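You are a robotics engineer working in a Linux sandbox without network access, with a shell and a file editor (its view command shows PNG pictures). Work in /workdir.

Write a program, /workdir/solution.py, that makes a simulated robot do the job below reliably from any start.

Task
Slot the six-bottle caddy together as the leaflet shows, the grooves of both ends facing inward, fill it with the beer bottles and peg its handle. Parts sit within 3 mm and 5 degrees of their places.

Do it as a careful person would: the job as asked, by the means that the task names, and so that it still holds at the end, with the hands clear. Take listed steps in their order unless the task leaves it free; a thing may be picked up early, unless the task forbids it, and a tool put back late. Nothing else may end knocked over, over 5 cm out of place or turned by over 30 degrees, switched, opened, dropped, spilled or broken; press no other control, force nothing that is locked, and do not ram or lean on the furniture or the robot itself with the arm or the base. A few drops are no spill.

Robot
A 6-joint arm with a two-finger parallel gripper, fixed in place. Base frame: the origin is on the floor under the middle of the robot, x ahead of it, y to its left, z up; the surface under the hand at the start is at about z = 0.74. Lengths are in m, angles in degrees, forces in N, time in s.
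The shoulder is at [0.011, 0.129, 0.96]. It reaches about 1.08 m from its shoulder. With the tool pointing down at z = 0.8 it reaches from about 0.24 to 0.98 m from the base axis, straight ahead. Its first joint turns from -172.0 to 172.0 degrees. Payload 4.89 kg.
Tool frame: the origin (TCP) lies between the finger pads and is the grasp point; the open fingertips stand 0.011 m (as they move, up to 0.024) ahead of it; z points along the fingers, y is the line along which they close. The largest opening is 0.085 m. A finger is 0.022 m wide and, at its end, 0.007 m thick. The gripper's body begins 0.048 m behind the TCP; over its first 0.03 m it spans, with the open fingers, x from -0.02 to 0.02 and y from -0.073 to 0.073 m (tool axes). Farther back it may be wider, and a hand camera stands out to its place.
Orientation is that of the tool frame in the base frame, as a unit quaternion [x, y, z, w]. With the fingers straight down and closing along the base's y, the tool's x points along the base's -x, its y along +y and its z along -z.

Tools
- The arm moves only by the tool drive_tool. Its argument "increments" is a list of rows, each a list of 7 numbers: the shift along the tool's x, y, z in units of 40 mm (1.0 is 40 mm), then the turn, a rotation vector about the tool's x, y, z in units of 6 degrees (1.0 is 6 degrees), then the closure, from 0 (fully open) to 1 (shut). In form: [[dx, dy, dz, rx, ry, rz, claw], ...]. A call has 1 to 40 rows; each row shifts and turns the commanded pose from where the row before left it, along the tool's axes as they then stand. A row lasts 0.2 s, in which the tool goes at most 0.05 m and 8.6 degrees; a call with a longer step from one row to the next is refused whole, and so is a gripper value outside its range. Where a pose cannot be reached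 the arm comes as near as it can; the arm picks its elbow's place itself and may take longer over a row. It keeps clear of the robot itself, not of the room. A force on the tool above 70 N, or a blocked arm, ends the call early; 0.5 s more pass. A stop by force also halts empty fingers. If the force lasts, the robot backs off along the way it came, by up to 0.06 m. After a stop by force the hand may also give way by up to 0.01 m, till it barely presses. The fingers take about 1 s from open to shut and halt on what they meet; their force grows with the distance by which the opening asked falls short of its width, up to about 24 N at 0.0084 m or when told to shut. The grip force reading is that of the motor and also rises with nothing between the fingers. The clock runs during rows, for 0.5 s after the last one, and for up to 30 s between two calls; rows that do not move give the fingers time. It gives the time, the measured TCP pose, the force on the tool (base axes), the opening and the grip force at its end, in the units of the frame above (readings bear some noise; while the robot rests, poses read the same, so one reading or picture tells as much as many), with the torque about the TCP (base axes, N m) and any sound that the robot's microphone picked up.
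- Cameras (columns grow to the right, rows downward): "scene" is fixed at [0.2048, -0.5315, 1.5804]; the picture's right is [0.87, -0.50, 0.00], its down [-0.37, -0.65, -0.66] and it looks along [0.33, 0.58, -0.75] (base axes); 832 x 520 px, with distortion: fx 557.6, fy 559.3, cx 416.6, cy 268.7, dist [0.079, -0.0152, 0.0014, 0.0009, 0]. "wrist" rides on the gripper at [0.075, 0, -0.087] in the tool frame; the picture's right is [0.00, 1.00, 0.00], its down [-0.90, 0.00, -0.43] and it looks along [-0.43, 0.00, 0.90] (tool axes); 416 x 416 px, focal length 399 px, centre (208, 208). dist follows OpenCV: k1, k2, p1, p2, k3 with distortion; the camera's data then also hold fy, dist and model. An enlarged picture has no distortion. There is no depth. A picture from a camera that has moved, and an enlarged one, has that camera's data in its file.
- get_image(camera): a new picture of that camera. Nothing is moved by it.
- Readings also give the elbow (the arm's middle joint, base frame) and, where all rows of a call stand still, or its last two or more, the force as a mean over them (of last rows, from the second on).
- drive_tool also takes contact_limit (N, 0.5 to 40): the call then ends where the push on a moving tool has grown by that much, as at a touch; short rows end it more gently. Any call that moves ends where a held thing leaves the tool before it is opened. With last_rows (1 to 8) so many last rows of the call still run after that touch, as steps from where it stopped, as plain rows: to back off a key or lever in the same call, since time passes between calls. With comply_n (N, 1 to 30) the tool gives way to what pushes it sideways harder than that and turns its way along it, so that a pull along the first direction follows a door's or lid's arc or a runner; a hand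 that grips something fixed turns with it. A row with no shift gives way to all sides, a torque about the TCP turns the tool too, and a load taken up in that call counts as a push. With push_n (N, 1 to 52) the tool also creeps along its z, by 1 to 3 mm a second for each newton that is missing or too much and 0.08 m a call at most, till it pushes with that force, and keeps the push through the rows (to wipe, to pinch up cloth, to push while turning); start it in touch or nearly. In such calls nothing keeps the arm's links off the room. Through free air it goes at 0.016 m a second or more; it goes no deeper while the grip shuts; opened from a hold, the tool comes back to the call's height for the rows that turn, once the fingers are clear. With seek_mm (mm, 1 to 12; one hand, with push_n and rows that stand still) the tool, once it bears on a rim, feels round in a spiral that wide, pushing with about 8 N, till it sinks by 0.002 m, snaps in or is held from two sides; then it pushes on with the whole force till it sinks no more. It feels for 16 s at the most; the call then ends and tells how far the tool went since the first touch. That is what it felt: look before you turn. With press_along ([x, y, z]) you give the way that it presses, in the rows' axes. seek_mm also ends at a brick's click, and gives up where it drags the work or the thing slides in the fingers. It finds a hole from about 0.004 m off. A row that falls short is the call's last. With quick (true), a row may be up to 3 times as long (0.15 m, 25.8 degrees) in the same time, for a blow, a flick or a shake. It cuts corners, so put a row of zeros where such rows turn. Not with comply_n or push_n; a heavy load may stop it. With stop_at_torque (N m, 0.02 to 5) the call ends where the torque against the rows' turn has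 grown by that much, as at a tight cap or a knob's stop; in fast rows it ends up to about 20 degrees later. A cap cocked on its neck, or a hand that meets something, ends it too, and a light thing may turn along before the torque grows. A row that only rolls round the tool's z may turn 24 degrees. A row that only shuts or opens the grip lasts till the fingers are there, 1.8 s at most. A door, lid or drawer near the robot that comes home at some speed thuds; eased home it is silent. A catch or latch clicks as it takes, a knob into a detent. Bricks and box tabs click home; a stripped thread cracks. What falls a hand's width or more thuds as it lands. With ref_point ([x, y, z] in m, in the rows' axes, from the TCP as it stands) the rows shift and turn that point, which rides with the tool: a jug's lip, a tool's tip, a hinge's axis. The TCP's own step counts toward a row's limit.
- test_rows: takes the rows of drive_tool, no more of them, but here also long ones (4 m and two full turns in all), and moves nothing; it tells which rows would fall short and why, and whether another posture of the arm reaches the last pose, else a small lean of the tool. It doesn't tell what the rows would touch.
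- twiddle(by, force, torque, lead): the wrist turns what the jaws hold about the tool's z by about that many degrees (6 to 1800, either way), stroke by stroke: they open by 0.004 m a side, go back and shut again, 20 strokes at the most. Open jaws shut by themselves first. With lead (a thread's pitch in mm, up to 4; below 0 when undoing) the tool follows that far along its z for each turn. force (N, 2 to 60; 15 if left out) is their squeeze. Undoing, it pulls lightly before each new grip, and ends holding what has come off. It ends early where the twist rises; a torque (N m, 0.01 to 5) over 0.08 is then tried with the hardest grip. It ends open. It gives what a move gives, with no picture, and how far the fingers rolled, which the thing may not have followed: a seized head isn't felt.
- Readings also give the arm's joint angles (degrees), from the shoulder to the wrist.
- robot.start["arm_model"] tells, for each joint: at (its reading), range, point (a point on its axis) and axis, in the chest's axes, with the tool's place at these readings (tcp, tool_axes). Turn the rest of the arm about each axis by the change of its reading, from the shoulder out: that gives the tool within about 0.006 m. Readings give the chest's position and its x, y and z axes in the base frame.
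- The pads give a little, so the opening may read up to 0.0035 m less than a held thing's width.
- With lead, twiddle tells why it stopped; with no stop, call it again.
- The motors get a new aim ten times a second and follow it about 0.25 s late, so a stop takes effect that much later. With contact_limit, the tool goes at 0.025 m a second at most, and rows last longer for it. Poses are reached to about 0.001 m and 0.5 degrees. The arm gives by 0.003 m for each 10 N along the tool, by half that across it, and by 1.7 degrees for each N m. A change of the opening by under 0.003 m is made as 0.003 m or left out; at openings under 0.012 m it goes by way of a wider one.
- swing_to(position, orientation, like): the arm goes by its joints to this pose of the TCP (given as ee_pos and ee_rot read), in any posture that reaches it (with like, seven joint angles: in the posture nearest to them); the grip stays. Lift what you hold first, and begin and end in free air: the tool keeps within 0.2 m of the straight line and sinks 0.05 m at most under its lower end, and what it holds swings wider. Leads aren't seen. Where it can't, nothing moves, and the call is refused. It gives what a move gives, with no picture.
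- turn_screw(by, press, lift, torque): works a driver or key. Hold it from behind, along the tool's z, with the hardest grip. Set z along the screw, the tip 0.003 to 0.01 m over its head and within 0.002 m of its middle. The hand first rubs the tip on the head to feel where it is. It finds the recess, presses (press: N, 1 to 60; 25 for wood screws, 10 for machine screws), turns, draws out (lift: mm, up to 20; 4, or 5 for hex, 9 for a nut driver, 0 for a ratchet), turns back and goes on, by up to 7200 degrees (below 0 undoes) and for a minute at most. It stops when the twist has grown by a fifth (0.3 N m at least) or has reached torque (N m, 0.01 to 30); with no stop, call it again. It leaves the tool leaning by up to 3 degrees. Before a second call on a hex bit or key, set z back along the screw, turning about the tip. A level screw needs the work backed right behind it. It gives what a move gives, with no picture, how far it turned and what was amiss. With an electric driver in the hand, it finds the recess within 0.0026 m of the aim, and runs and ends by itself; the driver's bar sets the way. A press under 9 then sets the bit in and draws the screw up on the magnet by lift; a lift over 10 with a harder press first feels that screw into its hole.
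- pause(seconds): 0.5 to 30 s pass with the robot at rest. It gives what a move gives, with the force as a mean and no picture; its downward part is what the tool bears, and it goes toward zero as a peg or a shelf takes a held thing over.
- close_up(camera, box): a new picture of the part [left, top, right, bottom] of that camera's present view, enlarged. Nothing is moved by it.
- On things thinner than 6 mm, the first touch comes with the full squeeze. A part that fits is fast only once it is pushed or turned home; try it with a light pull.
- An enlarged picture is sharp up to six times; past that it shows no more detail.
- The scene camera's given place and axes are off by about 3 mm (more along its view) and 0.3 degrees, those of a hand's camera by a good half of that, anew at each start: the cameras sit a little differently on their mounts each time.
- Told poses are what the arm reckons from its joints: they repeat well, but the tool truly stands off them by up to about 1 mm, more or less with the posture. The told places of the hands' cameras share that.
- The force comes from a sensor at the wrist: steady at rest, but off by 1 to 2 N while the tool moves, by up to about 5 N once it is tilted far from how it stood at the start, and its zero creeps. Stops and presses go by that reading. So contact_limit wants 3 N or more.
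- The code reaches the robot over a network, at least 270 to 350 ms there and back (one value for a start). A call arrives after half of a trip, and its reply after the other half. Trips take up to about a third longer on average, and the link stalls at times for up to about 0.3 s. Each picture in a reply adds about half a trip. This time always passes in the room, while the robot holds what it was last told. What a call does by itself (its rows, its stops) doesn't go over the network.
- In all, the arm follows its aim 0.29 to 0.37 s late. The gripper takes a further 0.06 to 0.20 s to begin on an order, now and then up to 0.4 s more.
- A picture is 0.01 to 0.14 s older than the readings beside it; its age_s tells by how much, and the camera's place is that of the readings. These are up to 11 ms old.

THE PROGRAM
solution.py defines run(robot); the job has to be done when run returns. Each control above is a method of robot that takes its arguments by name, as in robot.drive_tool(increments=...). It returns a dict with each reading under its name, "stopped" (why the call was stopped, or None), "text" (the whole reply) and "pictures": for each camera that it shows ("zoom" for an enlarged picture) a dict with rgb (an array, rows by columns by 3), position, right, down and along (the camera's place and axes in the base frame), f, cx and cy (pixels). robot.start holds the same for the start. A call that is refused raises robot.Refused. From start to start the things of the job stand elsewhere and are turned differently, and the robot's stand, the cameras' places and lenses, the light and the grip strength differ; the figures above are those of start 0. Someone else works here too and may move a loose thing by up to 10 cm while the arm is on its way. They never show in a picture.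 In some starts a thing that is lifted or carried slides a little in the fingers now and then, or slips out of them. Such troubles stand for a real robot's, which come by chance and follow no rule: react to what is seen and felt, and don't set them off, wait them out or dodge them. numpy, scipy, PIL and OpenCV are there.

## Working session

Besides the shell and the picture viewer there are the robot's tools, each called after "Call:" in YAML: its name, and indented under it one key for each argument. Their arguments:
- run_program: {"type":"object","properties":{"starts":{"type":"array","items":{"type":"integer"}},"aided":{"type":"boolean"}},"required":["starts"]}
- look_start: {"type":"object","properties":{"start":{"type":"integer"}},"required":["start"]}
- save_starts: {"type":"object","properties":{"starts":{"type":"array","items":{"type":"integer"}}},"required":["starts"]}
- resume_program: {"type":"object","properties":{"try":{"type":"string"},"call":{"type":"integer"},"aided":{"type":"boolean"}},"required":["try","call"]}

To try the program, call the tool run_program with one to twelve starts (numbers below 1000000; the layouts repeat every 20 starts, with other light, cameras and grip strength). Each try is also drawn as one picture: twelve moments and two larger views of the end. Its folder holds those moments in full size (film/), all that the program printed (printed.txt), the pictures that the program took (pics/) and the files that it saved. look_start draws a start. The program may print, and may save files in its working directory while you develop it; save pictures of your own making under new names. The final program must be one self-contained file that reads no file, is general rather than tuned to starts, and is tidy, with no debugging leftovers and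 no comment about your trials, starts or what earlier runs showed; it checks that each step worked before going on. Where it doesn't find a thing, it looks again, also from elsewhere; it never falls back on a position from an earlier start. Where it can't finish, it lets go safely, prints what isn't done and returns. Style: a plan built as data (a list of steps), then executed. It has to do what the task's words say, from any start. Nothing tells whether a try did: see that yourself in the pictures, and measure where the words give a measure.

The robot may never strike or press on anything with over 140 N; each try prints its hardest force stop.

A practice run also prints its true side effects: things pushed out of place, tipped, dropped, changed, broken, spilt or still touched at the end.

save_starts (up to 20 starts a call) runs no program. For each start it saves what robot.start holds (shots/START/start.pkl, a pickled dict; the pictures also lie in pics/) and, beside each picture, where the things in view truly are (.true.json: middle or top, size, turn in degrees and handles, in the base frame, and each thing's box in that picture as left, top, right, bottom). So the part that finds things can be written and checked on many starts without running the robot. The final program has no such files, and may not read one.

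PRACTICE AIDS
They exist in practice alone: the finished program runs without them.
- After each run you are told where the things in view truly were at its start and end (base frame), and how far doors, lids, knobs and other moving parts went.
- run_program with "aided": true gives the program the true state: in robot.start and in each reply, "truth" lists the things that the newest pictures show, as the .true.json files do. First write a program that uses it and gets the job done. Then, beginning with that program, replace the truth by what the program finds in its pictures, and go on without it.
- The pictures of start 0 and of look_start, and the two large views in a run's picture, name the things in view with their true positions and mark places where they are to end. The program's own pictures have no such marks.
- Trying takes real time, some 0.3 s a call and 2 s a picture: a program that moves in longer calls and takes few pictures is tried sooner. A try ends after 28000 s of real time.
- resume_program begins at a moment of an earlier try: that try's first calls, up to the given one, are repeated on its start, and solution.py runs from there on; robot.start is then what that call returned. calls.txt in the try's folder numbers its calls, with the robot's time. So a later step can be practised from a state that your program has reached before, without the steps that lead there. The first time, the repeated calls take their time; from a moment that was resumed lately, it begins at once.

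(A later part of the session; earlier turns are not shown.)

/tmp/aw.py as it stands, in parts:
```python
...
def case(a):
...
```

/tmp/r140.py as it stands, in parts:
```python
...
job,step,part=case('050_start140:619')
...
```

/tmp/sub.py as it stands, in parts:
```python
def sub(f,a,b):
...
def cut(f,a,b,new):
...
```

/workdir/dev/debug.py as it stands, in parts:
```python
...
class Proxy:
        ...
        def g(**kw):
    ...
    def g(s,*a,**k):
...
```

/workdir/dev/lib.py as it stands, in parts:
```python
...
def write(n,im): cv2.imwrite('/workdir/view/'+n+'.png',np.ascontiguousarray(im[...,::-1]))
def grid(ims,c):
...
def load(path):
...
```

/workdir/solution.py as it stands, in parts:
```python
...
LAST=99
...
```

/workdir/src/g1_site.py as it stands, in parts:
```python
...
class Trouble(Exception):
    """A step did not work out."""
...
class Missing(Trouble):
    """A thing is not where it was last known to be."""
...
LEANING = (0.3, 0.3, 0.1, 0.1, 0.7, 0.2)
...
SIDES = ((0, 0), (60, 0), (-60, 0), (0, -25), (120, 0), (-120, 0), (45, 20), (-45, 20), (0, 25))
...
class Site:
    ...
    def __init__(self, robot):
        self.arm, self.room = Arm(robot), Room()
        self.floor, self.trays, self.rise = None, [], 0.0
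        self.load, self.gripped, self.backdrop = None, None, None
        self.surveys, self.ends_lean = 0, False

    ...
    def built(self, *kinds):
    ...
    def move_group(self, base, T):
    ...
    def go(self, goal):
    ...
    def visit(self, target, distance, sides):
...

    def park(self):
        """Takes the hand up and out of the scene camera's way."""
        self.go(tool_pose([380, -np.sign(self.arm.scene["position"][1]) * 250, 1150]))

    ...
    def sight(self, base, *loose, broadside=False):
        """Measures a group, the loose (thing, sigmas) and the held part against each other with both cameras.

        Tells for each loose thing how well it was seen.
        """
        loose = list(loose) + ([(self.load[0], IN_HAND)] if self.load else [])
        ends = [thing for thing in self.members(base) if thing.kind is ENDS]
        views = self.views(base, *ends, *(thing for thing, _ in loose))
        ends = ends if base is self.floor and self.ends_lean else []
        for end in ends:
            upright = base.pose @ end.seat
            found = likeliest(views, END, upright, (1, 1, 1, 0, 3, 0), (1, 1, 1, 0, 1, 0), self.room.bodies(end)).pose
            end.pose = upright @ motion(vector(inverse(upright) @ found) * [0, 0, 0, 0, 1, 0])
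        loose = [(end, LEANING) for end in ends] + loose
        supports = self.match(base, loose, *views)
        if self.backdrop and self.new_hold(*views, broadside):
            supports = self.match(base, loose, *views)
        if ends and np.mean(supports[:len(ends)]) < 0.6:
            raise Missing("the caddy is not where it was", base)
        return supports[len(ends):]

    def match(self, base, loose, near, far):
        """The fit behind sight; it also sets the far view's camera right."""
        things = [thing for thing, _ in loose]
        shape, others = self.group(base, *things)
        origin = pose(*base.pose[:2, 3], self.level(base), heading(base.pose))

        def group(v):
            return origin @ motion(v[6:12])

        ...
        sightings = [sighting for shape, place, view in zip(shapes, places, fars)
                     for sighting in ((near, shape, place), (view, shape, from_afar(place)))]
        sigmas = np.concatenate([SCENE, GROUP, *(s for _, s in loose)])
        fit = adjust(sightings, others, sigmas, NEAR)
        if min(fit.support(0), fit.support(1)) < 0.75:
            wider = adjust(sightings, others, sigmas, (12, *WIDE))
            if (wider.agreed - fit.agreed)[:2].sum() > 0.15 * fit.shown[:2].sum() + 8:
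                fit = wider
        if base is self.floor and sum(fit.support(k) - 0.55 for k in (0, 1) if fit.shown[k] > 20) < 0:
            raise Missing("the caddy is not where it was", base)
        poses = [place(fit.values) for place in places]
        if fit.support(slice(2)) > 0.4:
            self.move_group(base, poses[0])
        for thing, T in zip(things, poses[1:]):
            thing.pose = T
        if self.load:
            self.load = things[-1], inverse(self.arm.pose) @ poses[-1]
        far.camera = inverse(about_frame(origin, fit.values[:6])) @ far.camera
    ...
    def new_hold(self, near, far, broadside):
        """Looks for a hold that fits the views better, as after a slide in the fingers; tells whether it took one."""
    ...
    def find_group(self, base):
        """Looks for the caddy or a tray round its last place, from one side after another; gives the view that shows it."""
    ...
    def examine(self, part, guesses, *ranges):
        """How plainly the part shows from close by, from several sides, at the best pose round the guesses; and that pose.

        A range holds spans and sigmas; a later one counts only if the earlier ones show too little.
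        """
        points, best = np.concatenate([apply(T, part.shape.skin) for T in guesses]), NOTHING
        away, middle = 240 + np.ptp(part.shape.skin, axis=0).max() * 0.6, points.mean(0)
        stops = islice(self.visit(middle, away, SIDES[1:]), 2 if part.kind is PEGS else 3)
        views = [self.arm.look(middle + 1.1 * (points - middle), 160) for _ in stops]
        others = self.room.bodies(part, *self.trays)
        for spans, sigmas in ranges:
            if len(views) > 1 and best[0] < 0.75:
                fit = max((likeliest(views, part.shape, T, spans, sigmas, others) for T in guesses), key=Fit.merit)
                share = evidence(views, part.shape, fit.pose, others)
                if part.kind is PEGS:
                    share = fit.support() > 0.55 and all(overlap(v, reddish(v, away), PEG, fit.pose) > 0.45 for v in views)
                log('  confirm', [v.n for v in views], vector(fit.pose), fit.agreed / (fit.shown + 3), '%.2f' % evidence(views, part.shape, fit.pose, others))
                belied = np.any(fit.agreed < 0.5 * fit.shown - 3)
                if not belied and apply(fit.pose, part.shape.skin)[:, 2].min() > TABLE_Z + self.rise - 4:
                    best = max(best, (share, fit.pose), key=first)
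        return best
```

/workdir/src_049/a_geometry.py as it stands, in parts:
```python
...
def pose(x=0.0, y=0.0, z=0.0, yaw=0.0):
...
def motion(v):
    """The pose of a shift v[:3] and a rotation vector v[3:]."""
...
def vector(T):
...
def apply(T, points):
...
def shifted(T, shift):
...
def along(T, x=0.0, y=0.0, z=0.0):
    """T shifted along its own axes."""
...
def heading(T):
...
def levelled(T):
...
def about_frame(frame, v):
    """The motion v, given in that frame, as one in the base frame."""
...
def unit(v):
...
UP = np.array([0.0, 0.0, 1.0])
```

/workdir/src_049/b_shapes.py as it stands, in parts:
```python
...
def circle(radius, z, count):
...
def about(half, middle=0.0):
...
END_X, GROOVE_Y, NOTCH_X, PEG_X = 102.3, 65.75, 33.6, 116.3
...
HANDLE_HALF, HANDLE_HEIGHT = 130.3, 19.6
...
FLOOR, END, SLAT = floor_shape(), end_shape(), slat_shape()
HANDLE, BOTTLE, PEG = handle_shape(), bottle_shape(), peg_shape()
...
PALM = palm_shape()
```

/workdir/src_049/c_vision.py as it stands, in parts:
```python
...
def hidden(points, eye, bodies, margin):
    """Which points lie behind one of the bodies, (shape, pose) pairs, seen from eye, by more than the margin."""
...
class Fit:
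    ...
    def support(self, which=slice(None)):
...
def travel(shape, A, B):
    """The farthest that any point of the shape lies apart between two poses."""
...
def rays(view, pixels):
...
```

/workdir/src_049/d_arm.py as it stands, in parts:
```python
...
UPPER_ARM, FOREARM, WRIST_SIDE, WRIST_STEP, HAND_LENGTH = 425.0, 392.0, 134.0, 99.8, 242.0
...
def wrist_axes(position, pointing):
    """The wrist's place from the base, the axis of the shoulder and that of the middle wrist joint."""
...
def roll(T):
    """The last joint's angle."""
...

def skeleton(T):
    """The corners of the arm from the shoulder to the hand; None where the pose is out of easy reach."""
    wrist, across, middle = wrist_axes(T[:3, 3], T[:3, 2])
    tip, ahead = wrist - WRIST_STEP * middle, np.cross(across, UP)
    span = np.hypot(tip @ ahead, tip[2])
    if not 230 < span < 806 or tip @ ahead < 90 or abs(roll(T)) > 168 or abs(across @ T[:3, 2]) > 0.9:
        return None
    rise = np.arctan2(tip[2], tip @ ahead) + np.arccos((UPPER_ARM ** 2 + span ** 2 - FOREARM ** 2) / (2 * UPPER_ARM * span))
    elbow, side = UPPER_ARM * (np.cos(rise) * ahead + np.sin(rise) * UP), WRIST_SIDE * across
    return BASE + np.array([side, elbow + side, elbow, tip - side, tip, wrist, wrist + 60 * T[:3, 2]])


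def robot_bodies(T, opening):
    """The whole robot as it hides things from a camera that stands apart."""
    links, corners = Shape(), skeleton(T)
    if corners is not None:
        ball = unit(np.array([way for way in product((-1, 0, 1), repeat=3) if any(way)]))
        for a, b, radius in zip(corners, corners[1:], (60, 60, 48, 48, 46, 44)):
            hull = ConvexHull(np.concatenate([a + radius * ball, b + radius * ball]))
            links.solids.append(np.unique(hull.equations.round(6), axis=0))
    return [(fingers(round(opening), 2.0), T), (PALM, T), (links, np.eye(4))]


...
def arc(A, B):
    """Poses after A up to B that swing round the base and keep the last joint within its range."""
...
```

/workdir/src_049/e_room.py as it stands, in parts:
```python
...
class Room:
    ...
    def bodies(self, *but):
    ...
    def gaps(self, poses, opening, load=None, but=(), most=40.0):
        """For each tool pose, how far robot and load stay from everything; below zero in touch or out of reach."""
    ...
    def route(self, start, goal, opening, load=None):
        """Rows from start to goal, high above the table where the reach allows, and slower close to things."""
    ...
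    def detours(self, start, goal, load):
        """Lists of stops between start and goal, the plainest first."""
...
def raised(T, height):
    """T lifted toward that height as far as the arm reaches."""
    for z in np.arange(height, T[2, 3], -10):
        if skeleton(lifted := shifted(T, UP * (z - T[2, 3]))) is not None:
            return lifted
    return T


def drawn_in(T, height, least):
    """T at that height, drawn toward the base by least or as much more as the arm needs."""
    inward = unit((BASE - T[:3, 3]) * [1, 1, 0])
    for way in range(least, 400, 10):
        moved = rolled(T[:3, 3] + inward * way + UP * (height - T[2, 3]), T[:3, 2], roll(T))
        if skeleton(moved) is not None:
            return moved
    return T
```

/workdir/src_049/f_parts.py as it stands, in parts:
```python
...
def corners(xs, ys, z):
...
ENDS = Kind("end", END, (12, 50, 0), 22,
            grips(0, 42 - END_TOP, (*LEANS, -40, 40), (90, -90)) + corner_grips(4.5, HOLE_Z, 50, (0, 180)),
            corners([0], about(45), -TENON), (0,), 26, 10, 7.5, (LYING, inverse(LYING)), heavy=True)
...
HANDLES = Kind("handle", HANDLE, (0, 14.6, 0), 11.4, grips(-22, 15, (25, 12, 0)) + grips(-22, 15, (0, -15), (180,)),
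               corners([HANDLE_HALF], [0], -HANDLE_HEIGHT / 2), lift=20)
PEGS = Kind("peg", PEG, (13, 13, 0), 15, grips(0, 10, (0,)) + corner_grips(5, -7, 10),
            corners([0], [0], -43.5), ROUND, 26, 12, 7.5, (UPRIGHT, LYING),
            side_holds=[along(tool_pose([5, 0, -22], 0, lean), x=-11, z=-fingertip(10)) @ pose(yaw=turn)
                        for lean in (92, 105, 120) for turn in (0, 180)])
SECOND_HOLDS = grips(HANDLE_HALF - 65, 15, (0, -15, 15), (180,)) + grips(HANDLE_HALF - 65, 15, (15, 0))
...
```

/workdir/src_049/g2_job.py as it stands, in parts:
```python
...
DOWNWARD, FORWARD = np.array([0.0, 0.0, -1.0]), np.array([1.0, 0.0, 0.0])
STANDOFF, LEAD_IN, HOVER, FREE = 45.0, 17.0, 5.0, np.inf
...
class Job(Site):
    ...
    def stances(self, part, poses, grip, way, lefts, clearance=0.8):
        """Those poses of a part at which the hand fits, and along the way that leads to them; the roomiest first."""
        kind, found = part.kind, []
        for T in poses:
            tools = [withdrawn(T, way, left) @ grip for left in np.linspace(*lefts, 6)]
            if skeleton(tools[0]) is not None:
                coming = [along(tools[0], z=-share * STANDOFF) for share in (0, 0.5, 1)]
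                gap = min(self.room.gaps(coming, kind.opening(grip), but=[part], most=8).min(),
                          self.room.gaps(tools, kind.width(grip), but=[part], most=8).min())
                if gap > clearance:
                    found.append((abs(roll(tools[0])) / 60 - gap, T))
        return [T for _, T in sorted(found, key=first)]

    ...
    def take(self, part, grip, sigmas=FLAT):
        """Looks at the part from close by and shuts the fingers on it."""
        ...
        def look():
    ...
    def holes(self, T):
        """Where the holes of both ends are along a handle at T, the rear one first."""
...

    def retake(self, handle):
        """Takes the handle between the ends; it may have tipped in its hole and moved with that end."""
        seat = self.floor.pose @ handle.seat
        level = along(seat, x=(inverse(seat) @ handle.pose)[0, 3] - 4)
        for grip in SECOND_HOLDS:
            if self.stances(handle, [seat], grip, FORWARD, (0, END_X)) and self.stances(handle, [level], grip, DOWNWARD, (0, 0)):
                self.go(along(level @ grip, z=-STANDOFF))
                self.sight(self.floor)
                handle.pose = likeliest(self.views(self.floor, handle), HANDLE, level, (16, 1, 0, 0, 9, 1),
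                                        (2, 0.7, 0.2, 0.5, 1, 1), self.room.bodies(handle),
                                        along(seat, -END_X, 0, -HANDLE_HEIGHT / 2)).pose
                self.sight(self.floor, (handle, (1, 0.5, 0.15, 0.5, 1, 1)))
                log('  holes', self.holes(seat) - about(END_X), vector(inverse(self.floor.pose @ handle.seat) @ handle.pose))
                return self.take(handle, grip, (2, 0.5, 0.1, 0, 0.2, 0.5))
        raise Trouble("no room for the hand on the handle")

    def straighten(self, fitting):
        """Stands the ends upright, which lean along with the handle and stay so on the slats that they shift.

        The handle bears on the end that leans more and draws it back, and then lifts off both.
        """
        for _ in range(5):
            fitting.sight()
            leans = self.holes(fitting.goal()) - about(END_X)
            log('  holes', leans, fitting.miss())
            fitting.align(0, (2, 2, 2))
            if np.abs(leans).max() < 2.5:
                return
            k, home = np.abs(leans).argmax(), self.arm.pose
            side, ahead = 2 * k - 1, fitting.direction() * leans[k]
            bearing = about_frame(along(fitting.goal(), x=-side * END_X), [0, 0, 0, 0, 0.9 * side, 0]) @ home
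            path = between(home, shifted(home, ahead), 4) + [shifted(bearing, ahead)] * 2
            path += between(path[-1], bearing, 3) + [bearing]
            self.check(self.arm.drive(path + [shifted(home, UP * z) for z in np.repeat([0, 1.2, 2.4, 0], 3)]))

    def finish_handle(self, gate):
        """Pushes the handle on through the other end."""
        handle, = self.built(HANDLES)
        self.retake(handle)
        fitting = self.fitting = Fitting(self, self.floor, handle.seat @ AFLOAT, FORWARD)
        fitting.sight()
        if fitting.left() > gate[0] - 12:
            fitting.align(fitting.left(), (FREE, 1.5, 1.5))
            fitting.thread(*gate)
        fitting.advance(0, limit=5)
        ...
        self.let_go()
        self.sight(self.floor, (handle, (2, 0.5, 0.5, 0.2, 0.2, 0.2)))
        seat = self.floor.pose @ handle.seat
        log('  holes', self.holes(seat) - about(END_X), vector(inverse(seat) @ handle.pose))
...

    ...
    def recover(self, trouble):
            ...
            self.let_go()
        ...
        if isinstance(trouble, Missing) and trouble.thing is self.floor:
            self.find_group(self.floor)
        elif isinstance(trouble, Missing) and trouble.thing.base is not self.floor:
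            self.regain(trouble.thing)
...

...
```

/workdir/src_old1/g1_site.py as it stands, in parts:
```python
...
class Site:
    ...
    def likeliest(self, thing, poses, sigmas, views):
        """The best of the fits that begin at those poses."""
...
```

View /workdir/view/p.png

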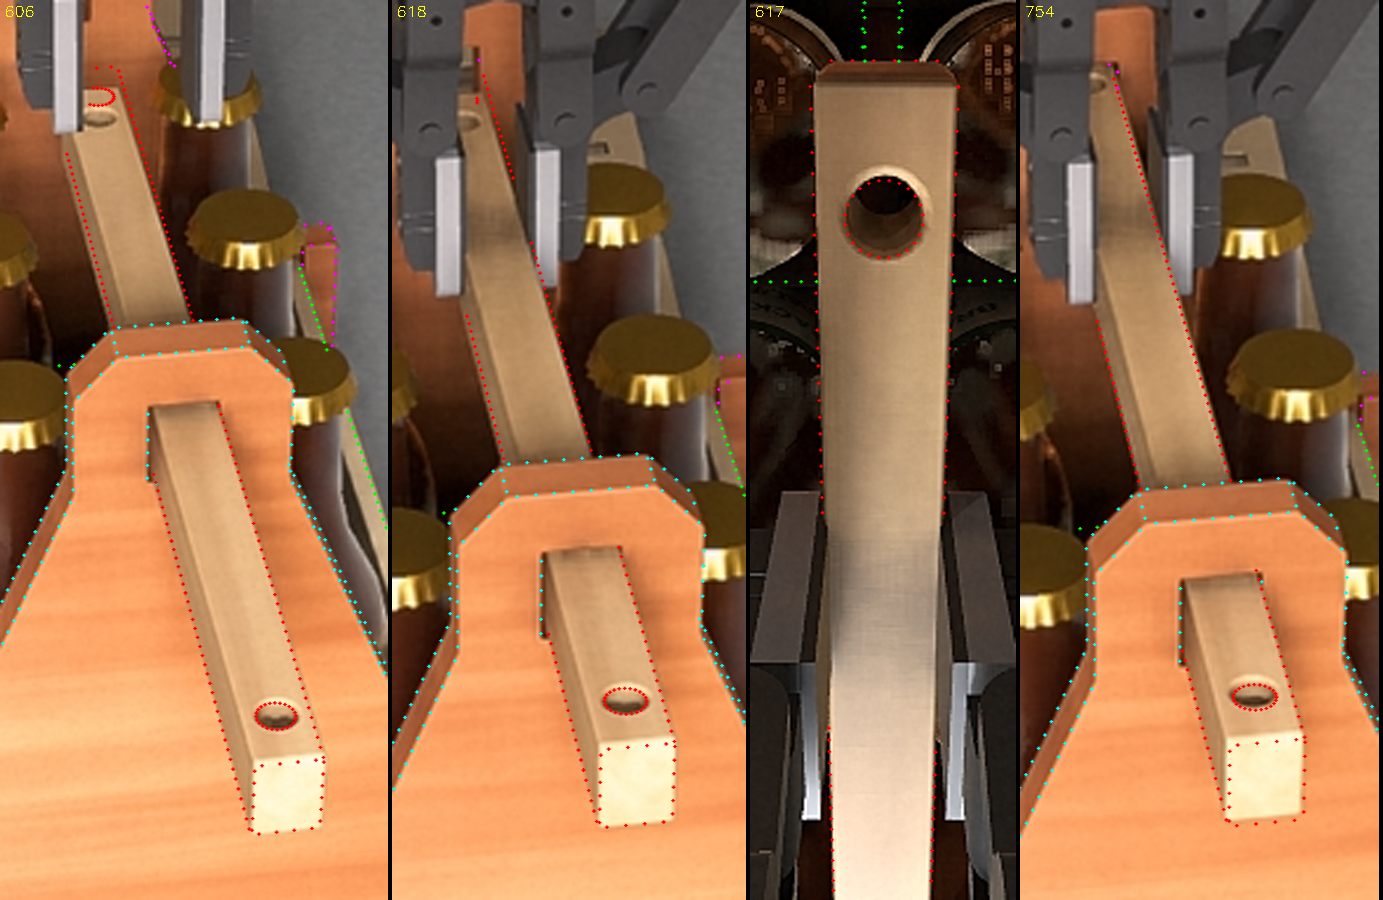

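```bash
cd /workdir; cat > /tmp/h136.py <<'E'
import sys; sys.path.insert(0,'/workdir/dev')
exec(open('/workdir/dev/lib.py').read())
def log(*a): pass
for R in sorted(glob.glob('/workdir/runs/050_*')):
    L=open(R+'/log.txt').read().split('STEP 19')
    if len(L)<2: continue
    import re
    ns=re.findall(r'fit \[(\d+), \d+\]',L[1])
    ns=sorted(set(ns),key=int)
    job,(base,loose,near,far)=load(f'{R}/match{ns[1]}.pkl')
    h,=job.built(HANDLES); seat=job.floor.pose@h.seat
    print(R[-3:],'heading',round(heading(seat)),'before',vector(inverse(seat)@h.pose), re.findall(r'holes.*',L[1])[0], 'taps',len(re.findall(r'feel \[0',L[1].split('STEP 20')[0])), re.findall(r'feel \[\].*felt (.*)',L[1])[:1])
E
OMP_NUM_THREADS=1 python3 /tmp/h136.py; for d in runs/050_*; do echo $(basename $d) first-end taps $(awk '/^STEP 18/{p=1} /^STEP 19/{p=0} p' $d/log.txt | grep -c 'feel \[0') $(awk '/^STEP 18/{p=1} /^STEP 19/{p=0} p' $d/log.txt | grep 'feel \[\]' | head -1 | cut -c20-); done
```

```text
132 heading 100 before [-101.43    0.63    1.36    0.03    0.11   -0.14] holes [-0.63  4.6 ] [-101.32    0.48    1.37    0.06   -0.42   -0.1 ] taps 8 ['[-0.   -0.47  1.8   0.09  0.    0.  ]']
133 heading -5 before [-103.3     0.21   -0.01   -0.05   -0.14   -0.35] holes [-0.06  6.14] [-103.04   -0.02   -0.04   -0.09   -0.13   -0.44] taps 0 ['[0. 0. 0. 0. 0. 0.]']
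135 heading -6 before [-99.03  -0.44   0.32  -0.     0.11   0.27] holes [0.72 3.77] [-99.55  -0.69   0.32  -0.05   0.24   0.28] taps 0 ['[0. 0. 0. 0. 0. 0.]']
136 heading 87 before [-96.62  -0.11   2.17   0.    -0.64   0.53] holes [0.91 5.21] [-96.81  -0.28   2.17   0.03  -1.59   0.79] taps 9 ['[0. 0. 0. 0. 0. 0.]']
137 heading 94 before [-102.52    0.5     0.5    -0.05   -0.03   -1.47] holes [-1.55  3.33] [-101.81    0.63    0.48   -0.01    0.04   -1.52] taps 0 ['[0. 0. 0. 0. 0. 0.]']
138 heading 7 before [-101.68    0.62    0.41    0.03   -0.39   -0.22] holes [0.41 0.31] [-101.08    0.59    0.38    0.02   -0.06   -0.18] taps 0 ['[0. 0. 0. 0. 0. 0.]']
139 heading 88 before [-98.6   -0.78   2.29  -0.01  -2.18   0.06] holes [-0.32  0.03] [-98.51  -0.71   2.28   0.01  -2.12  -0.  ] taps 12 ['[-0.   -0.    1.17  0.04  0.    0.  ]']
141 heading 9 before [-101.85    0.1     0.17    0.      0.1    -0.13] holes [0.29 4.56] [-101.91   -0.07    0.17   -0.02    0.04   -0.11] taps 0 ['[0. 0. 0. 0. 0. 0.]']
142 heading -88 before [-101.29   -0.26   -0.21   -0.03    0.41   -0.4 ] holes [-1.    6.55] [-101.1    -0.08   -0.21   -0.07    0.28   -0.52] taps 0 ['[0. 0. 0. 0. 0. 0.]']
143 heading 16 before [-100.59    0.88   -0.2    -0.02   -2.39   -0.35] holes [-0.22 -9.27] [-100.53    0.68   -0.2    -0.05   -2.16   -0.17] taps 0 []
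050_start132 first-end taps 0 .6 left 221.2 miss [-221.23 -0.22 -0.12] felt [0. 0. 0. 0. 0. 0.]
050_start133 first-end taps 1 .6 left 219.6 miss [-219.61 -0.09 -0.33] felt [-0. -0.49 0.34 -0. 0. 0. ]
050_start134 first-end taps 5 .6 left 221.9 miss [-221.92 -0.22 -1.85] felt [ 0. -0.88 -0.89 0.09 0. 0. ]
050_start135 first-end taps 0 .6 left 220.5 miss [-220.5 -0.24 0.45] felt [0. 0. 0. 0. 0. 0.]
050_start136 first-end taps 0 .6 left 219.7 miss [-219.7 0.36 0.54] felt [0. 0. 0. 0. 0. 0.]
050_start137 first-end taps 0 .6 left 221.1 miss [-221.13 0.65 0.23] felt [0. 0. 0. 0. 0. 0.]
050_start138 first-end taps 0 .6 left 220.5 miss [-220.5 0.16 -0.8 ] felt [0. 0. 0. 0. 0. 0.]
050_start139 first-end taps 0 .6 left 220.4 miss [-220.39 -0.53 -0.09] felt [0. 0. 0. 0. 0. 0.]
050_start140 first-end taps 0
050_start141 first-end taps 0 .6 left 220.3 miss [-220.3 0.23 -0.78] felt [0. 0. 0. 0. 0. 0.]
050_start142 first-end taps 0 .6 left 219.6 miss [-219.64 -0.29 0.74] felt [0. 0. 0. 0. 0. 0.]
050_start143 first-end taps 1 .6 left 220.8 miss [-220.81 -0.24 0.65] felt [0. 0.14 0.42 0.24 0. 0. ]
```

```bash
cd /workdir; cat >> /tmp/r140.py <<'E'
def info(g):
    wrist, across, middle = wrist_axes(g[:3, 3], g[:3, 2]); tip, ahead = wrist - WRIST_STEP * middle, np.cross(across, UP); return round(np.hypot(tip @ ahead, tip[2]),1), round(tip@ahead,1), round(roll(g))
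print(job.room.route(job.arm.pose,g,15,job.load) is None, travel(PALM,job.arm.pose,g))
for k,stops in enumerate(job.room.detours(job.arm.pose,g,job.load)):
    path=[job.arm.pose]
    for stop in stops+[g]: path+=arc(path[-1],stop)
    print([info(T) for T in path][-8:])
    if k>2: break
print(job.arm.reply['joint angles'])
E
OMP_NUM_THREADS=1 python3 /tmp/r140.py | tail -7
```

```text
4 [1, 0]
True 182.64669777117808
[(np.float64(298.1), np.float64(90.3), -66), (np.float64(301.2), np.float64(92.9), -72), (np.float64(304.3), np.float64(96.1), -78), (np.float64(307.5), np.float64(99.5), -83), (np.float64(307.5), np.float64(99.5), -83), (np.float64(281.6), np.float64(99.5), -83), (np.float64(256.2), np.float64(99.5), -83), (np.float64(231.1), np.float64(99.5), -83)]
[(np.float64(298.1), np.float64(90.3), -66), (np.float64(301.2), np.float64(92.9), -72), (np.float64(304.3), np.float64(96.1), -78), (np.float64(307.5), np.float64(99.5), -83), (np.float64(307.5), np.float64(99.5), -83), (np.float64(281.6), np.float64(99.5), -83), (np.float64(256.2), np.float64(99.5), -83), (np.float64(231.1), np.float64(99.5), -83)]
[(np.float64(298.1), np.float64(90.3), -66), (np.float64(301.2), np.float64(92.9), -72), (np.float64(304.3), np.float64(96.1), -78), (np.float64(307.5), np.float64(99.5), -83), (np.float64(307.5), np.float64(99.5), -83), (np.float64(281.6), np.float64(99.5), -83), (np.float64(256.2), np.float64(99.5), -83), (np.float64(231.1), np.float64(99.5), -83)]
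[(np.float64(268.0), np.float64(88.0), -61), (np.float64(271.0), np.float64(90.3), -66), (np.float64(274.1), np.float64(92.9), -72), (np.float64(277.3), np.float64(96.1), -78), (np.float64(280.6), np.float64(99.5), -83), (np.float64(280.6), np.float64(99.5), -83), (np.float64(255.6), np.float64(99.5), -83), (np.float64(231.1), np.float64(99.5), -83)]
[-26.0, -42.3, 0.0, 145.5, 128.0, 92.6, 6.5]
```

```bash
cd /workdir; python3 - <<'E'
import pickle,glob
s=pickle.load(open(sorted(glob.glob('shots/*/start.pkl'))[0],'rb'))
print([ (j.get('range')) for j in (s['arm_model']['joints'] if 'joints' in s['arm_model'] else [])] or str(s['arm_model'])[:1500])
E
cat /tmp/sub.py; cat dev/layouts.py | head -40
```

```text
{'at': [20.72, -1.71, 0.0, 115.21, 113.39, 89.96, 20.67], 'range': [[-170.0, 170.0], [-95.0, 112.0], [0.0, 0.0], [2.0, 164.0], [-66.0, 273.0], [-170.0, 170.0], [-175.0, 175.0]], 'point': [[0.06, 0.0, 0.0], [0.0112, 0.1291, 0.0], [0.0112, 0.1291, 0.0], [0.0457, 0.0021, 0.4248], [0.3819, 0.1293, 0.2685], [0.337, 0.248, 0.2685], [0.4303, 0.2834, 0.1683]], 'axis': [[0.0, 0.0, 1.0], [-0.3538, 0.9353, 0.0], [0.0, 0.0, 0.0], [-0.3538, 0.9353, 0.0], [0.3538, -0.9353, 0.0], [-0.9353, -0.3538, 0.0018], [-0.0019, 0.0, -1.0]], 'slides': [False, False, False, False, False, False, False], 'tcp': [0.43, 0.2834, 0.0263], 'tool_axes': [[-1.0, -0.0009, 0.0019], [-0.0009, 1.0, 0.0], [-0.0019, 0.0, -1.0]]}
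def sub(f,a,b):
    f='/workdir/src/'+f if not f.startswith('/') else f
    s=open(f).read(); assert s.count(a)==1,(f,a,s.count(a)); open(f,'w').write(s.replace(a,b))
def cut(f,a,b,new):
    f='/workdir/src/'+f
    s=open(f).read(); i=s.index(a); j=s.index(b,i) if b else len(s); open(f,'w').write(s[:i]+new+s[j:])
exec(open('/workdir/dev/lib.py').read())
def log(*a): pass
def layout(n,step):
    th=json.load(open(f'/workdir/shots/{n}/pics/000_scene.true.json'))['things']
    get=lambda name:[pose(t['centre'][0]*1000,t['centre'][1]*1000,760,t['yaw']) for t in th if t['name']==name]
    job=Job.__new__(Job); job.room=Room(); job.trays=[]; job.rise=0; job.load=None
    f=shifted(get('caddy floor')[0],[0,0,-2]); f=f@pose(yaw=0 if f[:3,0]@(f[:3,3]-BASE)>0 else 180)
    job.floor=job.room.add(FLOOR,f); job.room.add(LEAFLET,pose(*f[:2,3],TABLE_Z))
    ends=sorted(get('caddy end'),key=lambda T:-T[1,3]); lg=get('long divider')[0]
    if np.linalg.norm(ends[0][:2,3]-lg[:2,3])>np.linalg.norm(ends[1][:2,3]-lg[:2,3]): ends=ends[::-1]
    for contents,E in zip((BOARD_TRAY,BOTTLE_TRAY),ends):
        tray=job.room.add(TRAY,E@inverse(contents[-1][1]))
        if contents is BOARD_TRAY: assert np.linalg.norm((tray.pose@contents[6][1]-lg)[:2,3])<8,n
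        for kind,seat in contents: job.room.add(kind.shape,tray.pose@seat,kind,(tray,seat),tray)
        job.trays.append(tray)
    s=job.spare(MAPLE); s[2].kind=s[5].kind=RED
    for name,action,*args in PLAN[1:min(step,18)]:
        p=job.spare(args[0])[0]; p.base=job.floor; p.seat=args[1]; p.pose=f@args[1]
    return job
```

```bash
cd /workdir; cat > /tmp/ed.py <<'E'
exec(open('/tmp/sub.py').read())
sub('d_arm.py','''def skeleton(T):
    """The corners of the arm from the shoulder to the hand; None where the pose is out of easy reach."""
''','''def skeleton(T):
    """The corners of the arm from the shoulder to the hand; None where the pose is out of reach."""
''') if False else None
cut('d_arm.py','def skeleton(T):','    rise = np.arctan2','''def skeleton(T, spare=0):
    """The corners of the arm from the shoulder to the hand; None where the pose is out of reach, less a spare margin."""
    wrist, across, middle = wrist_axes(T[:3, 3], T[:3, 2])
    tip, ahead = wrist - WRIST_STEP * middle, np.cross(across, UP)
    span = np.hypot(tip @ ahead, tip[2])
    if not 218 + 2 * spare < span < 812 - spare or tip @ ahead < 78 + 2 * spare or abs(roll(T)) > 171 - spare / 2 \\
            or abs(across @ T[:3, 2]) > 0.92 - spare / 300:
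        return None
''')
sub('d_arm.py','''def robot_bodies(T, opening):''','''def handy(T):
    """Whether a pose stays within reach when it is corrected a little."""
    return skeleton(T, 6) is not None


def robot_bodies(T, opening):''')
sub('d_arm.py','''        for a, b, radius in zip(corners, corners[1:], (60, 60, 48, 48, 46, 44)):
            hull = ConvexHull(np.concatenate([a + radius * ball, b + radius * ball]))
''','''        for a, b, radius, cap in zip(corners, corners[1:], (60, 60, 48, 48, 46, 44), (0, 25, 0, 30, 25, 25)):
            hull = ConvexHull(np.concatenate([a + cap * unit(a - b) + radius * ball, b + radius * ball]))
''')
sub('e_room.py','if skeleton(lifted := shifted(T, UP * (z - T[2, 3]))) is not None:','if handy(lifted := shifted(T, UP * (z - T[2, 3]))):')
sub('e_room.py','if skeleton(moved) is not None:','if handy(moved):')
sub('g1_site.py','''            if self.room.gaps([T], self.arm.width, self.load)[0] > clearance and \\
''','''            if handy(T) and self.room.gaps([T], self.arm.width, self.load)[0] > clearance and \\
''')
sub('g2_job.py','''            if skeleton(tools[0]) is not None:
                coming = [along(tools[0], z=-share * STANDOFF) for share in (0, 0.5, 1)]
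''','''            coming = [along(tools[0], z=-share * STANDOFF) for share in (0, 0.5, 1)]
            if self.load or all(map(handy, tools + coming)):
''')
E
python3 /tmp/ed.py; cat > /tmp/rb.py <<'E'
import sys; sys.path.insert(0,'/workdir/dev')
exec(open('/workdir/dev/lib.py').read())
ims=[]
for R,n in (('143',687),('143',694),('134',848),('132',802),('139',640),('141',600)):
    import os
    while not os.path.exists(f'/workdir/runs/050_start{R}/match{n}.pkl'): n+=1
    job,(base,loose,near,far)=load(f'/workdir/runs/050_start{R}/match{n}.pkl')
    H,W=far.rgb.shape[:2]; px=np.mgrid[4:W:8,4:H:8].reshape(2,-1).T.astype(float); eye=far.camera[:3,3]
    hid=hidden(eye+2000*rays(far,px),eye,robot_bodies(job.arm.pose,job.arm.width),0)
    im=far.rgb.copy()
    for p in px[hid].astype(int): cv2.circle(im,tuple(p),1,(255,0,0),-1)
    k=min(540/W,440/H); im=cv2.resize(im,None,fx=k,fy=k,interpolation=cv2.INTER_AREA); ims.append(np.pad(im,((0,441-im.shape[0]),(0,541-im.shape[1]),(0,0))))
write('p',grid(ims,3))
E
OMP_NUM_THREADS=1 python3 /tmp/rb.py
```

```text
(no output)
```

View /workdir/view/p.png

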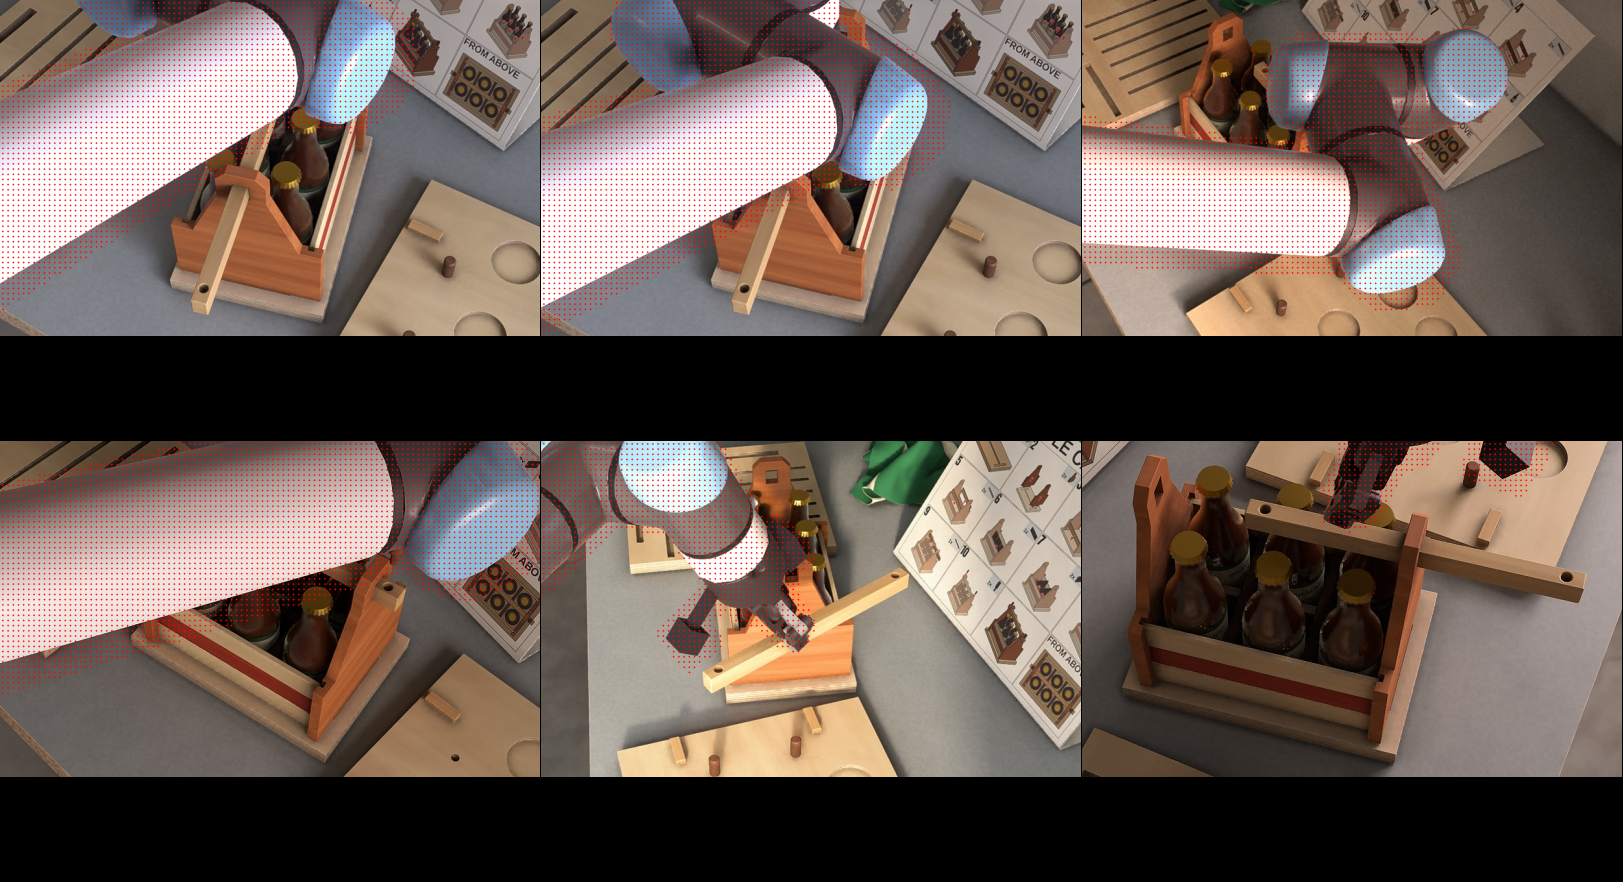

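```bash
cd /workdir; cat > /tmp/mv.py <<'E'
import sys; sys.path.insert(0,'/workdir/dev')
exec(open('/workdir/dev/lib.py').read())
def log(*a): pass
import re
_adj=adjust; LAST=[]
def adjust(*a): LAST.append(_adj(*a)); return LAST[-1]
rng=np.random.default_rng(int(sys.argv[1])); out=[]
for R in sorted(glob.glob('/workdir/runs/050_*'))[int(sys.argv[1])::2]:
    fs=sorted(glob.glob(R+'/match*.pkl'),key=lambda f:int(re.findall(r'match(\d+)',f)[0]))
    for k,f in enumerate(fs):
        job,(base,loose,near,far)=load(f)
        if base is not job.floor: continue
        nb=len(job.built())
        for moved in (0,1):
            if moved:
                if k%3: continue
                job,(base,loose,near,far)=load(f)
                a=rng.uniform(0,6.28); d=rng.uniform(25,100)
                job.move_group(base,about_frame(levelled(base.pose),[d*np.cos(a),d*np.sin(a),0,0,0,rng.uniform(-1,1)*rng.choice([0,15])])@base.pose)
            far.blockers=robot_bodies(job.arm.pose,job.arm.width); LAST.clear()
            try: job.match(base,loose,near,far)
            except Trouble: pass
            fit=LAST[0]
            if len(LAST)>1 and (LAST[1].agreed - fit.agreed)[:2].sum() > 0.15 * fit.shown[:2].sum() + 8: fit=LAST[1]
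            ne=sum(s is LEANING or s==LEANING for _,s in loose)
            out.append((R[-3:],int(re.findall(r'match(\d+)',f)[0]),moved,nb,ne,fit.agreed[:2+2*ne],fit.shown[:2+2*ne]))
pickle.dump(out,open(f'/tmp/mv{sys.argv[1]}.pkl','wb'))
E
export OMP_NUM_THREADS=1; timeout 560 python3 /tmp/mv.py 0 & timeout 560 python3 /tmp/mv.py 1; wait; python3 - <<'E'
import pickle,numpy as np
np.set_printoptions(precision=2,suppress=True,linewidth=170)
o=pickle.load(open('/tmp/mv0.pkl','rb'))+pickle.load(open('/tmp/mv1.pkl','rb'))
for lo,hi in ((0,1),(1,9),(9,12),(12,17),(17,30)):
  for m in (0,1):
    r=[x for x in o if x[2]==m and lo<=x[3]<hi]; p=np.array([x[5].sum()/(x[6].sum()+3) for x in r])
    print(lo,hi,'moved' if m else 'still',len(r),np.percentile(p,[0,1,5,25,50,75,90,99,100]))
for x in sorted((x for x in o if not x[2]),key=lambda x:x[5].sum()/(x[6].sum()+3))[:8]: print(x[:5],x[5]/(x[6]+3),x[6])
E
```

```text
0 1 still 25 [0.94 0.94 0.95 0.99 0.99 0.99 1.   1.   1.  ]
0 1 moved 1 [0.33 0.33 0.33 0.33 0.33 0.33 0.33 0.33 0.33]
1 9 still 328 [0.85 0.87 0.89 0.93 0.95 0.97 0.98 0.99 1.  ]
1 9 moved 116 [0.16 0.17 0.22 0.27 0.33 0.38 0.44 0.55 0.59]
9 12 still 157 [0.78 0.79 0.83 0.88 0.92 0.93 0.95 0.97 0.98]
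9 12 moved 51 [0.29 0.29 0.3  0.34 0.4  0.43 0.47 0.54 0.56]
12 17 still 300 [0.75 0.78 0.83 0.87 0.9  0.92 0.93 0.95 0.95]
12 17 moved 90 [0.26 0.29 0.31 0.36 0.4  0.43 0.47 0.62 0.68]
17 30 still 366 [0.75 0.76 0.83 0.88 0.92 0.93 0.94 0.97 0.98]
17 30 moved 119 [0.23 0.24 0.27 0.32 0.38 0.42 0.46 0.55 0.56]
('134', 728, 0, 16, 0) [0.66 0.81] [440. 626.]
('134', 822, 0, 17, 0) [0.91 0.72] [ 90. 590.]
('134', 788, 0, 17, 0) [0.94 0.72] [ 91. 593.]
('134', 810, 0, 17, 0) [0.95 0.72] [ 85. 597.]
('134', 833, 0, 17, 0) [0.94 0.73] [ 90. 591.]
('134', 722, 0, 15, 0) [0.7  0.81] [326. 404.]
('134', 798, 0, 17, 0) [0.92 0.74] [ 88. 598.]
('134', 716, 0, 15, 0) [0.69 0.83] [467. 609.]
```

```bash
cd /workdir; cat > /tmp/ed.py <<'E'
exec(open('/tmp/sub.py').read())
sub('g1_site.py','self.surveys, self.ends_lean = 0, False','self.surveys, self.ends_lean, self.least_support = 0, False, 0.6')
cut('g1_site.py','''        ends = ends if base is self.floor and self.ends_lean else []''','''    def match(self''','''        ends = ends if base is self.floor and self.ends_lean else []
        self.lean(ends, views)
        loose = [(end, LEANING) for end in ends] + loose
        supports = self.match(base, loose, *views)
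        if self.backdrop and self.new_hold(*views, broadside):
            supports = self.match(base, loose, *views)
        return supports[len(ends):]

    def lean(self, ends, views):
        """Measures how far each of those ends leans in its mortise, if the views show it well."""
        for end in ends:
            upright = self.floor.pose @ end.seat
            fit = likeliest(views, END, upright, (1, 1, 1, 0, 3, 0), (1, 1, 1, 0, 1, 0), self.room.bodies(end))
            if fit.support() > 0.6 and fit.shown.sum() > 40:
                end.pose = upright @ motion(vector(inverse(upright) @ fit.pose) * [0, 0, 0, 0, 1, 0])

''')
sub('g1_site.py','''        if base is self.floor and sum(fit.support(k) - 0.55 for k in (0, 1) if fit.shown[k] > 20) < 0:
''','''        caddy = slice(2 + 2 * sum(sigmas is LEANING for _, sigmas in loose))
        if base is self.floor and fit.support(caddy) < self.least_support:
''')
sub('g1_site.py','''    def park(self):''','''    def all_round(self, points, distance, count):
        """Enlarged pictures of the points from that many sides."""
        middle = points.mean(0)
        stops = islice(self.visit(middle, distance, SIDES[1:]), count)
        return [self.arm.look(middle + 1.1 * (points - middle), 160) for _ in stops]

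    def park(self):''')
cut('g1_site.py','''        away, middle = 240 + np.ptp''','''        others = self.room.bodies(part, *self.trays)
        for spans''','''        away = 240 + np.ptp(part.shape.skin, axis=0).max() * 0.6
        views = self.all_round(points, away, 2 if part.kind is PEGS else 3)
''')
cut('g2_job.py','    def retake(self, handle):','    def straighten(','''    def find_handle(self, handle):
        """Measures the ends and the handle from several sides; it may have tipped in its hole and moved with that end."""
        seat = self.floor.pose @ handle.seat
        level, hole = along(seat, x=(inverse(seat) @ handle.pose)[0, 3]), along(seat, -END_X, 0, -HANDLE_HEIGHT / 2)
        views = self.all_round(np.concatenate([apply(T, HANDLE.skin) for T in (level, seat)]), 380, 3)
        self.lean(self.built(ENDS), views)
        fit = likeliest(views, HANDLE, level, (22, 1, 0, 0, 9, 1), (2, 0.7, 1, 0.5, 1, 1), self.room.bodies(handle), hole)
        log('  handle', [v.n for v in views], vector(inverse(seat) @ fit.pose), fit.agreed / (fit.shown + 3), self.holes(seat) - about(END_X))
        if fit.support() < 0.5:
            raise Missing("the handle is not where it was", self.floor)
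        handle.pose = shifted(fit.pose, UP * (hole @ pose(z=HANDLE_HEIGHT / 2) - fit.pose @ inverse(level) @ hole @ pose(z=HANDLE_HEIGHT / 2))[2, 3])

    def retake(self, handle):
        """Takes the handle between the ends."""
        seat = self.floor.pose @ handle.seat
        for grip in SECOND_HOLDS:
            if self.stances(handle, [seat], grip, FORWARD, (0, END_X)) and self.stances(handle, [handle.pose], grip, DOWNWARD, (0, 0)):
                self.go(along(handle.pose @ grip, z=-STANDOFF))
                self.sight(self.floor)
                return self.take(handle, grip, (2, 0.5, 0.1, 0, 0.1, 0.5))
        raise Trouble("no room for the hand on the handle")

''')
sub('g2_job.py','''        handle.pose = shifted(fit.pose, UP * (hole @ pose(z=HANDLE_HEIGHT / 2) - fit.pose @ inverse(level) @ hole @ pose(z=HANDLE_HEIGHT / 2))[2, 3])
''','''        handle.pose = shifted(fit.pose, UP * (hole - fit.pose @ inverse(level) @ hole)[2, 3])
''')
sub('g2_job.py','''        self.retake(handle)
''','''        self.find_handle(handle)
        self.retake(handle)
''')
sub('g2_job.py','''        self.sight(self.floor, (handle, (2, 0.5, 0.5, 0.2, 0.2, 0.2)))
''','''        self.find_handle(handle)
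        self.sight(self.floor, (handle, (2, 0.5, 0.3, 0.2, 0.2, 0.2)))
''')
sub('g2_job.py','''            self.find_group(self.floor)
''','''            before = self.floor.pose
            self.find_group(self.floor)
            self.least_support -= 0.1 * (travel(FLOOR, before, self.floor.pose) < 8)
''')
E
python3 /tmp/ed.py; grep -n "def examine" -A22 src/g1_site.py | head -24; for r in 132 136 139 143 134 140; do grep -E "^STEP (18|19) " runs/050_start$r/log.txt | tr '\n' ' '; echo; done
```

```text
342:    def examine(self, part, guesses, *ranges):
343-        """How plainly the part shows from close by, from several sides, at the best pose round the guesses; and that pose.
344-
345-        A range holds spans and sigmas; a later one counts only if the earlier ones show too little.
346-        """
347-        points, best = np.concatenate([apply(T, part.shape.skin) for T in guesses]), NOTHING
348-        away = 240 + np.ptp(part.shape.skin, axis=0).max() * 0.6
349-        views = self.all_round(points, away, 2 if part.kind is PEGS else 3)
350-        others = self.room.bodies(part, *self.trays)
351-        for spans, sigmas in ranges:
352-            if len(views) > 1 and best[0] < 0.75:
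353-                fit = max((likeliest(views, part.shape, T, spans, sigmas, others) for T in guesses), key=Fit.merit)
354-                share = evidence(views, part.shape, fit.pose, others)
355-                if part.kind is PEGS:
356-                    share = fit.support() > 0.55 and all(overlap(v, reddish(v, away), PEG, fit.pose) > 0.45 for v in views)
357-                log('  confirm', [v.n for v in views], vector(fit.pose), fit.agreed / (fit.shown + 3), '%.2f' % evidence(views, part.shape, fit.pose, others))
358-                belied = np.any(fit.agreed < 0.5 * fit.shown - 3)
359-                if not belied and apply(fit.pose, part.shape.skin)[:, 2].min() > TABLE_Z + self.rise - 4:
360-                    best = max(best, (share, fit.pose), key=first)
361-        return best
STEP 18 handle, first end call 566 real 1211 cpu 101 STEP 19 handle, second end call 603 real 1303 cpu 110 
STEP 18 handle, first end call 561 real 1274 cpu 100 STEP 19 handle, second end call 598 real 1359 cpu 107 
STEP 18 handle, first end call 636 real 1451 cpu 125 STEP 19 handle, second end call 673 real 1538 cpu 132 
STEP 18 handle, first end call 632 real 1413 cpu 111 STEP 19 handle, second end call 681 real 1515 cpu 117 
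STEP 18 handle, first end call 760 real 1654 cpu 216 
STEP 18 handle, first end call 606 real 1298 cpu 118 
```

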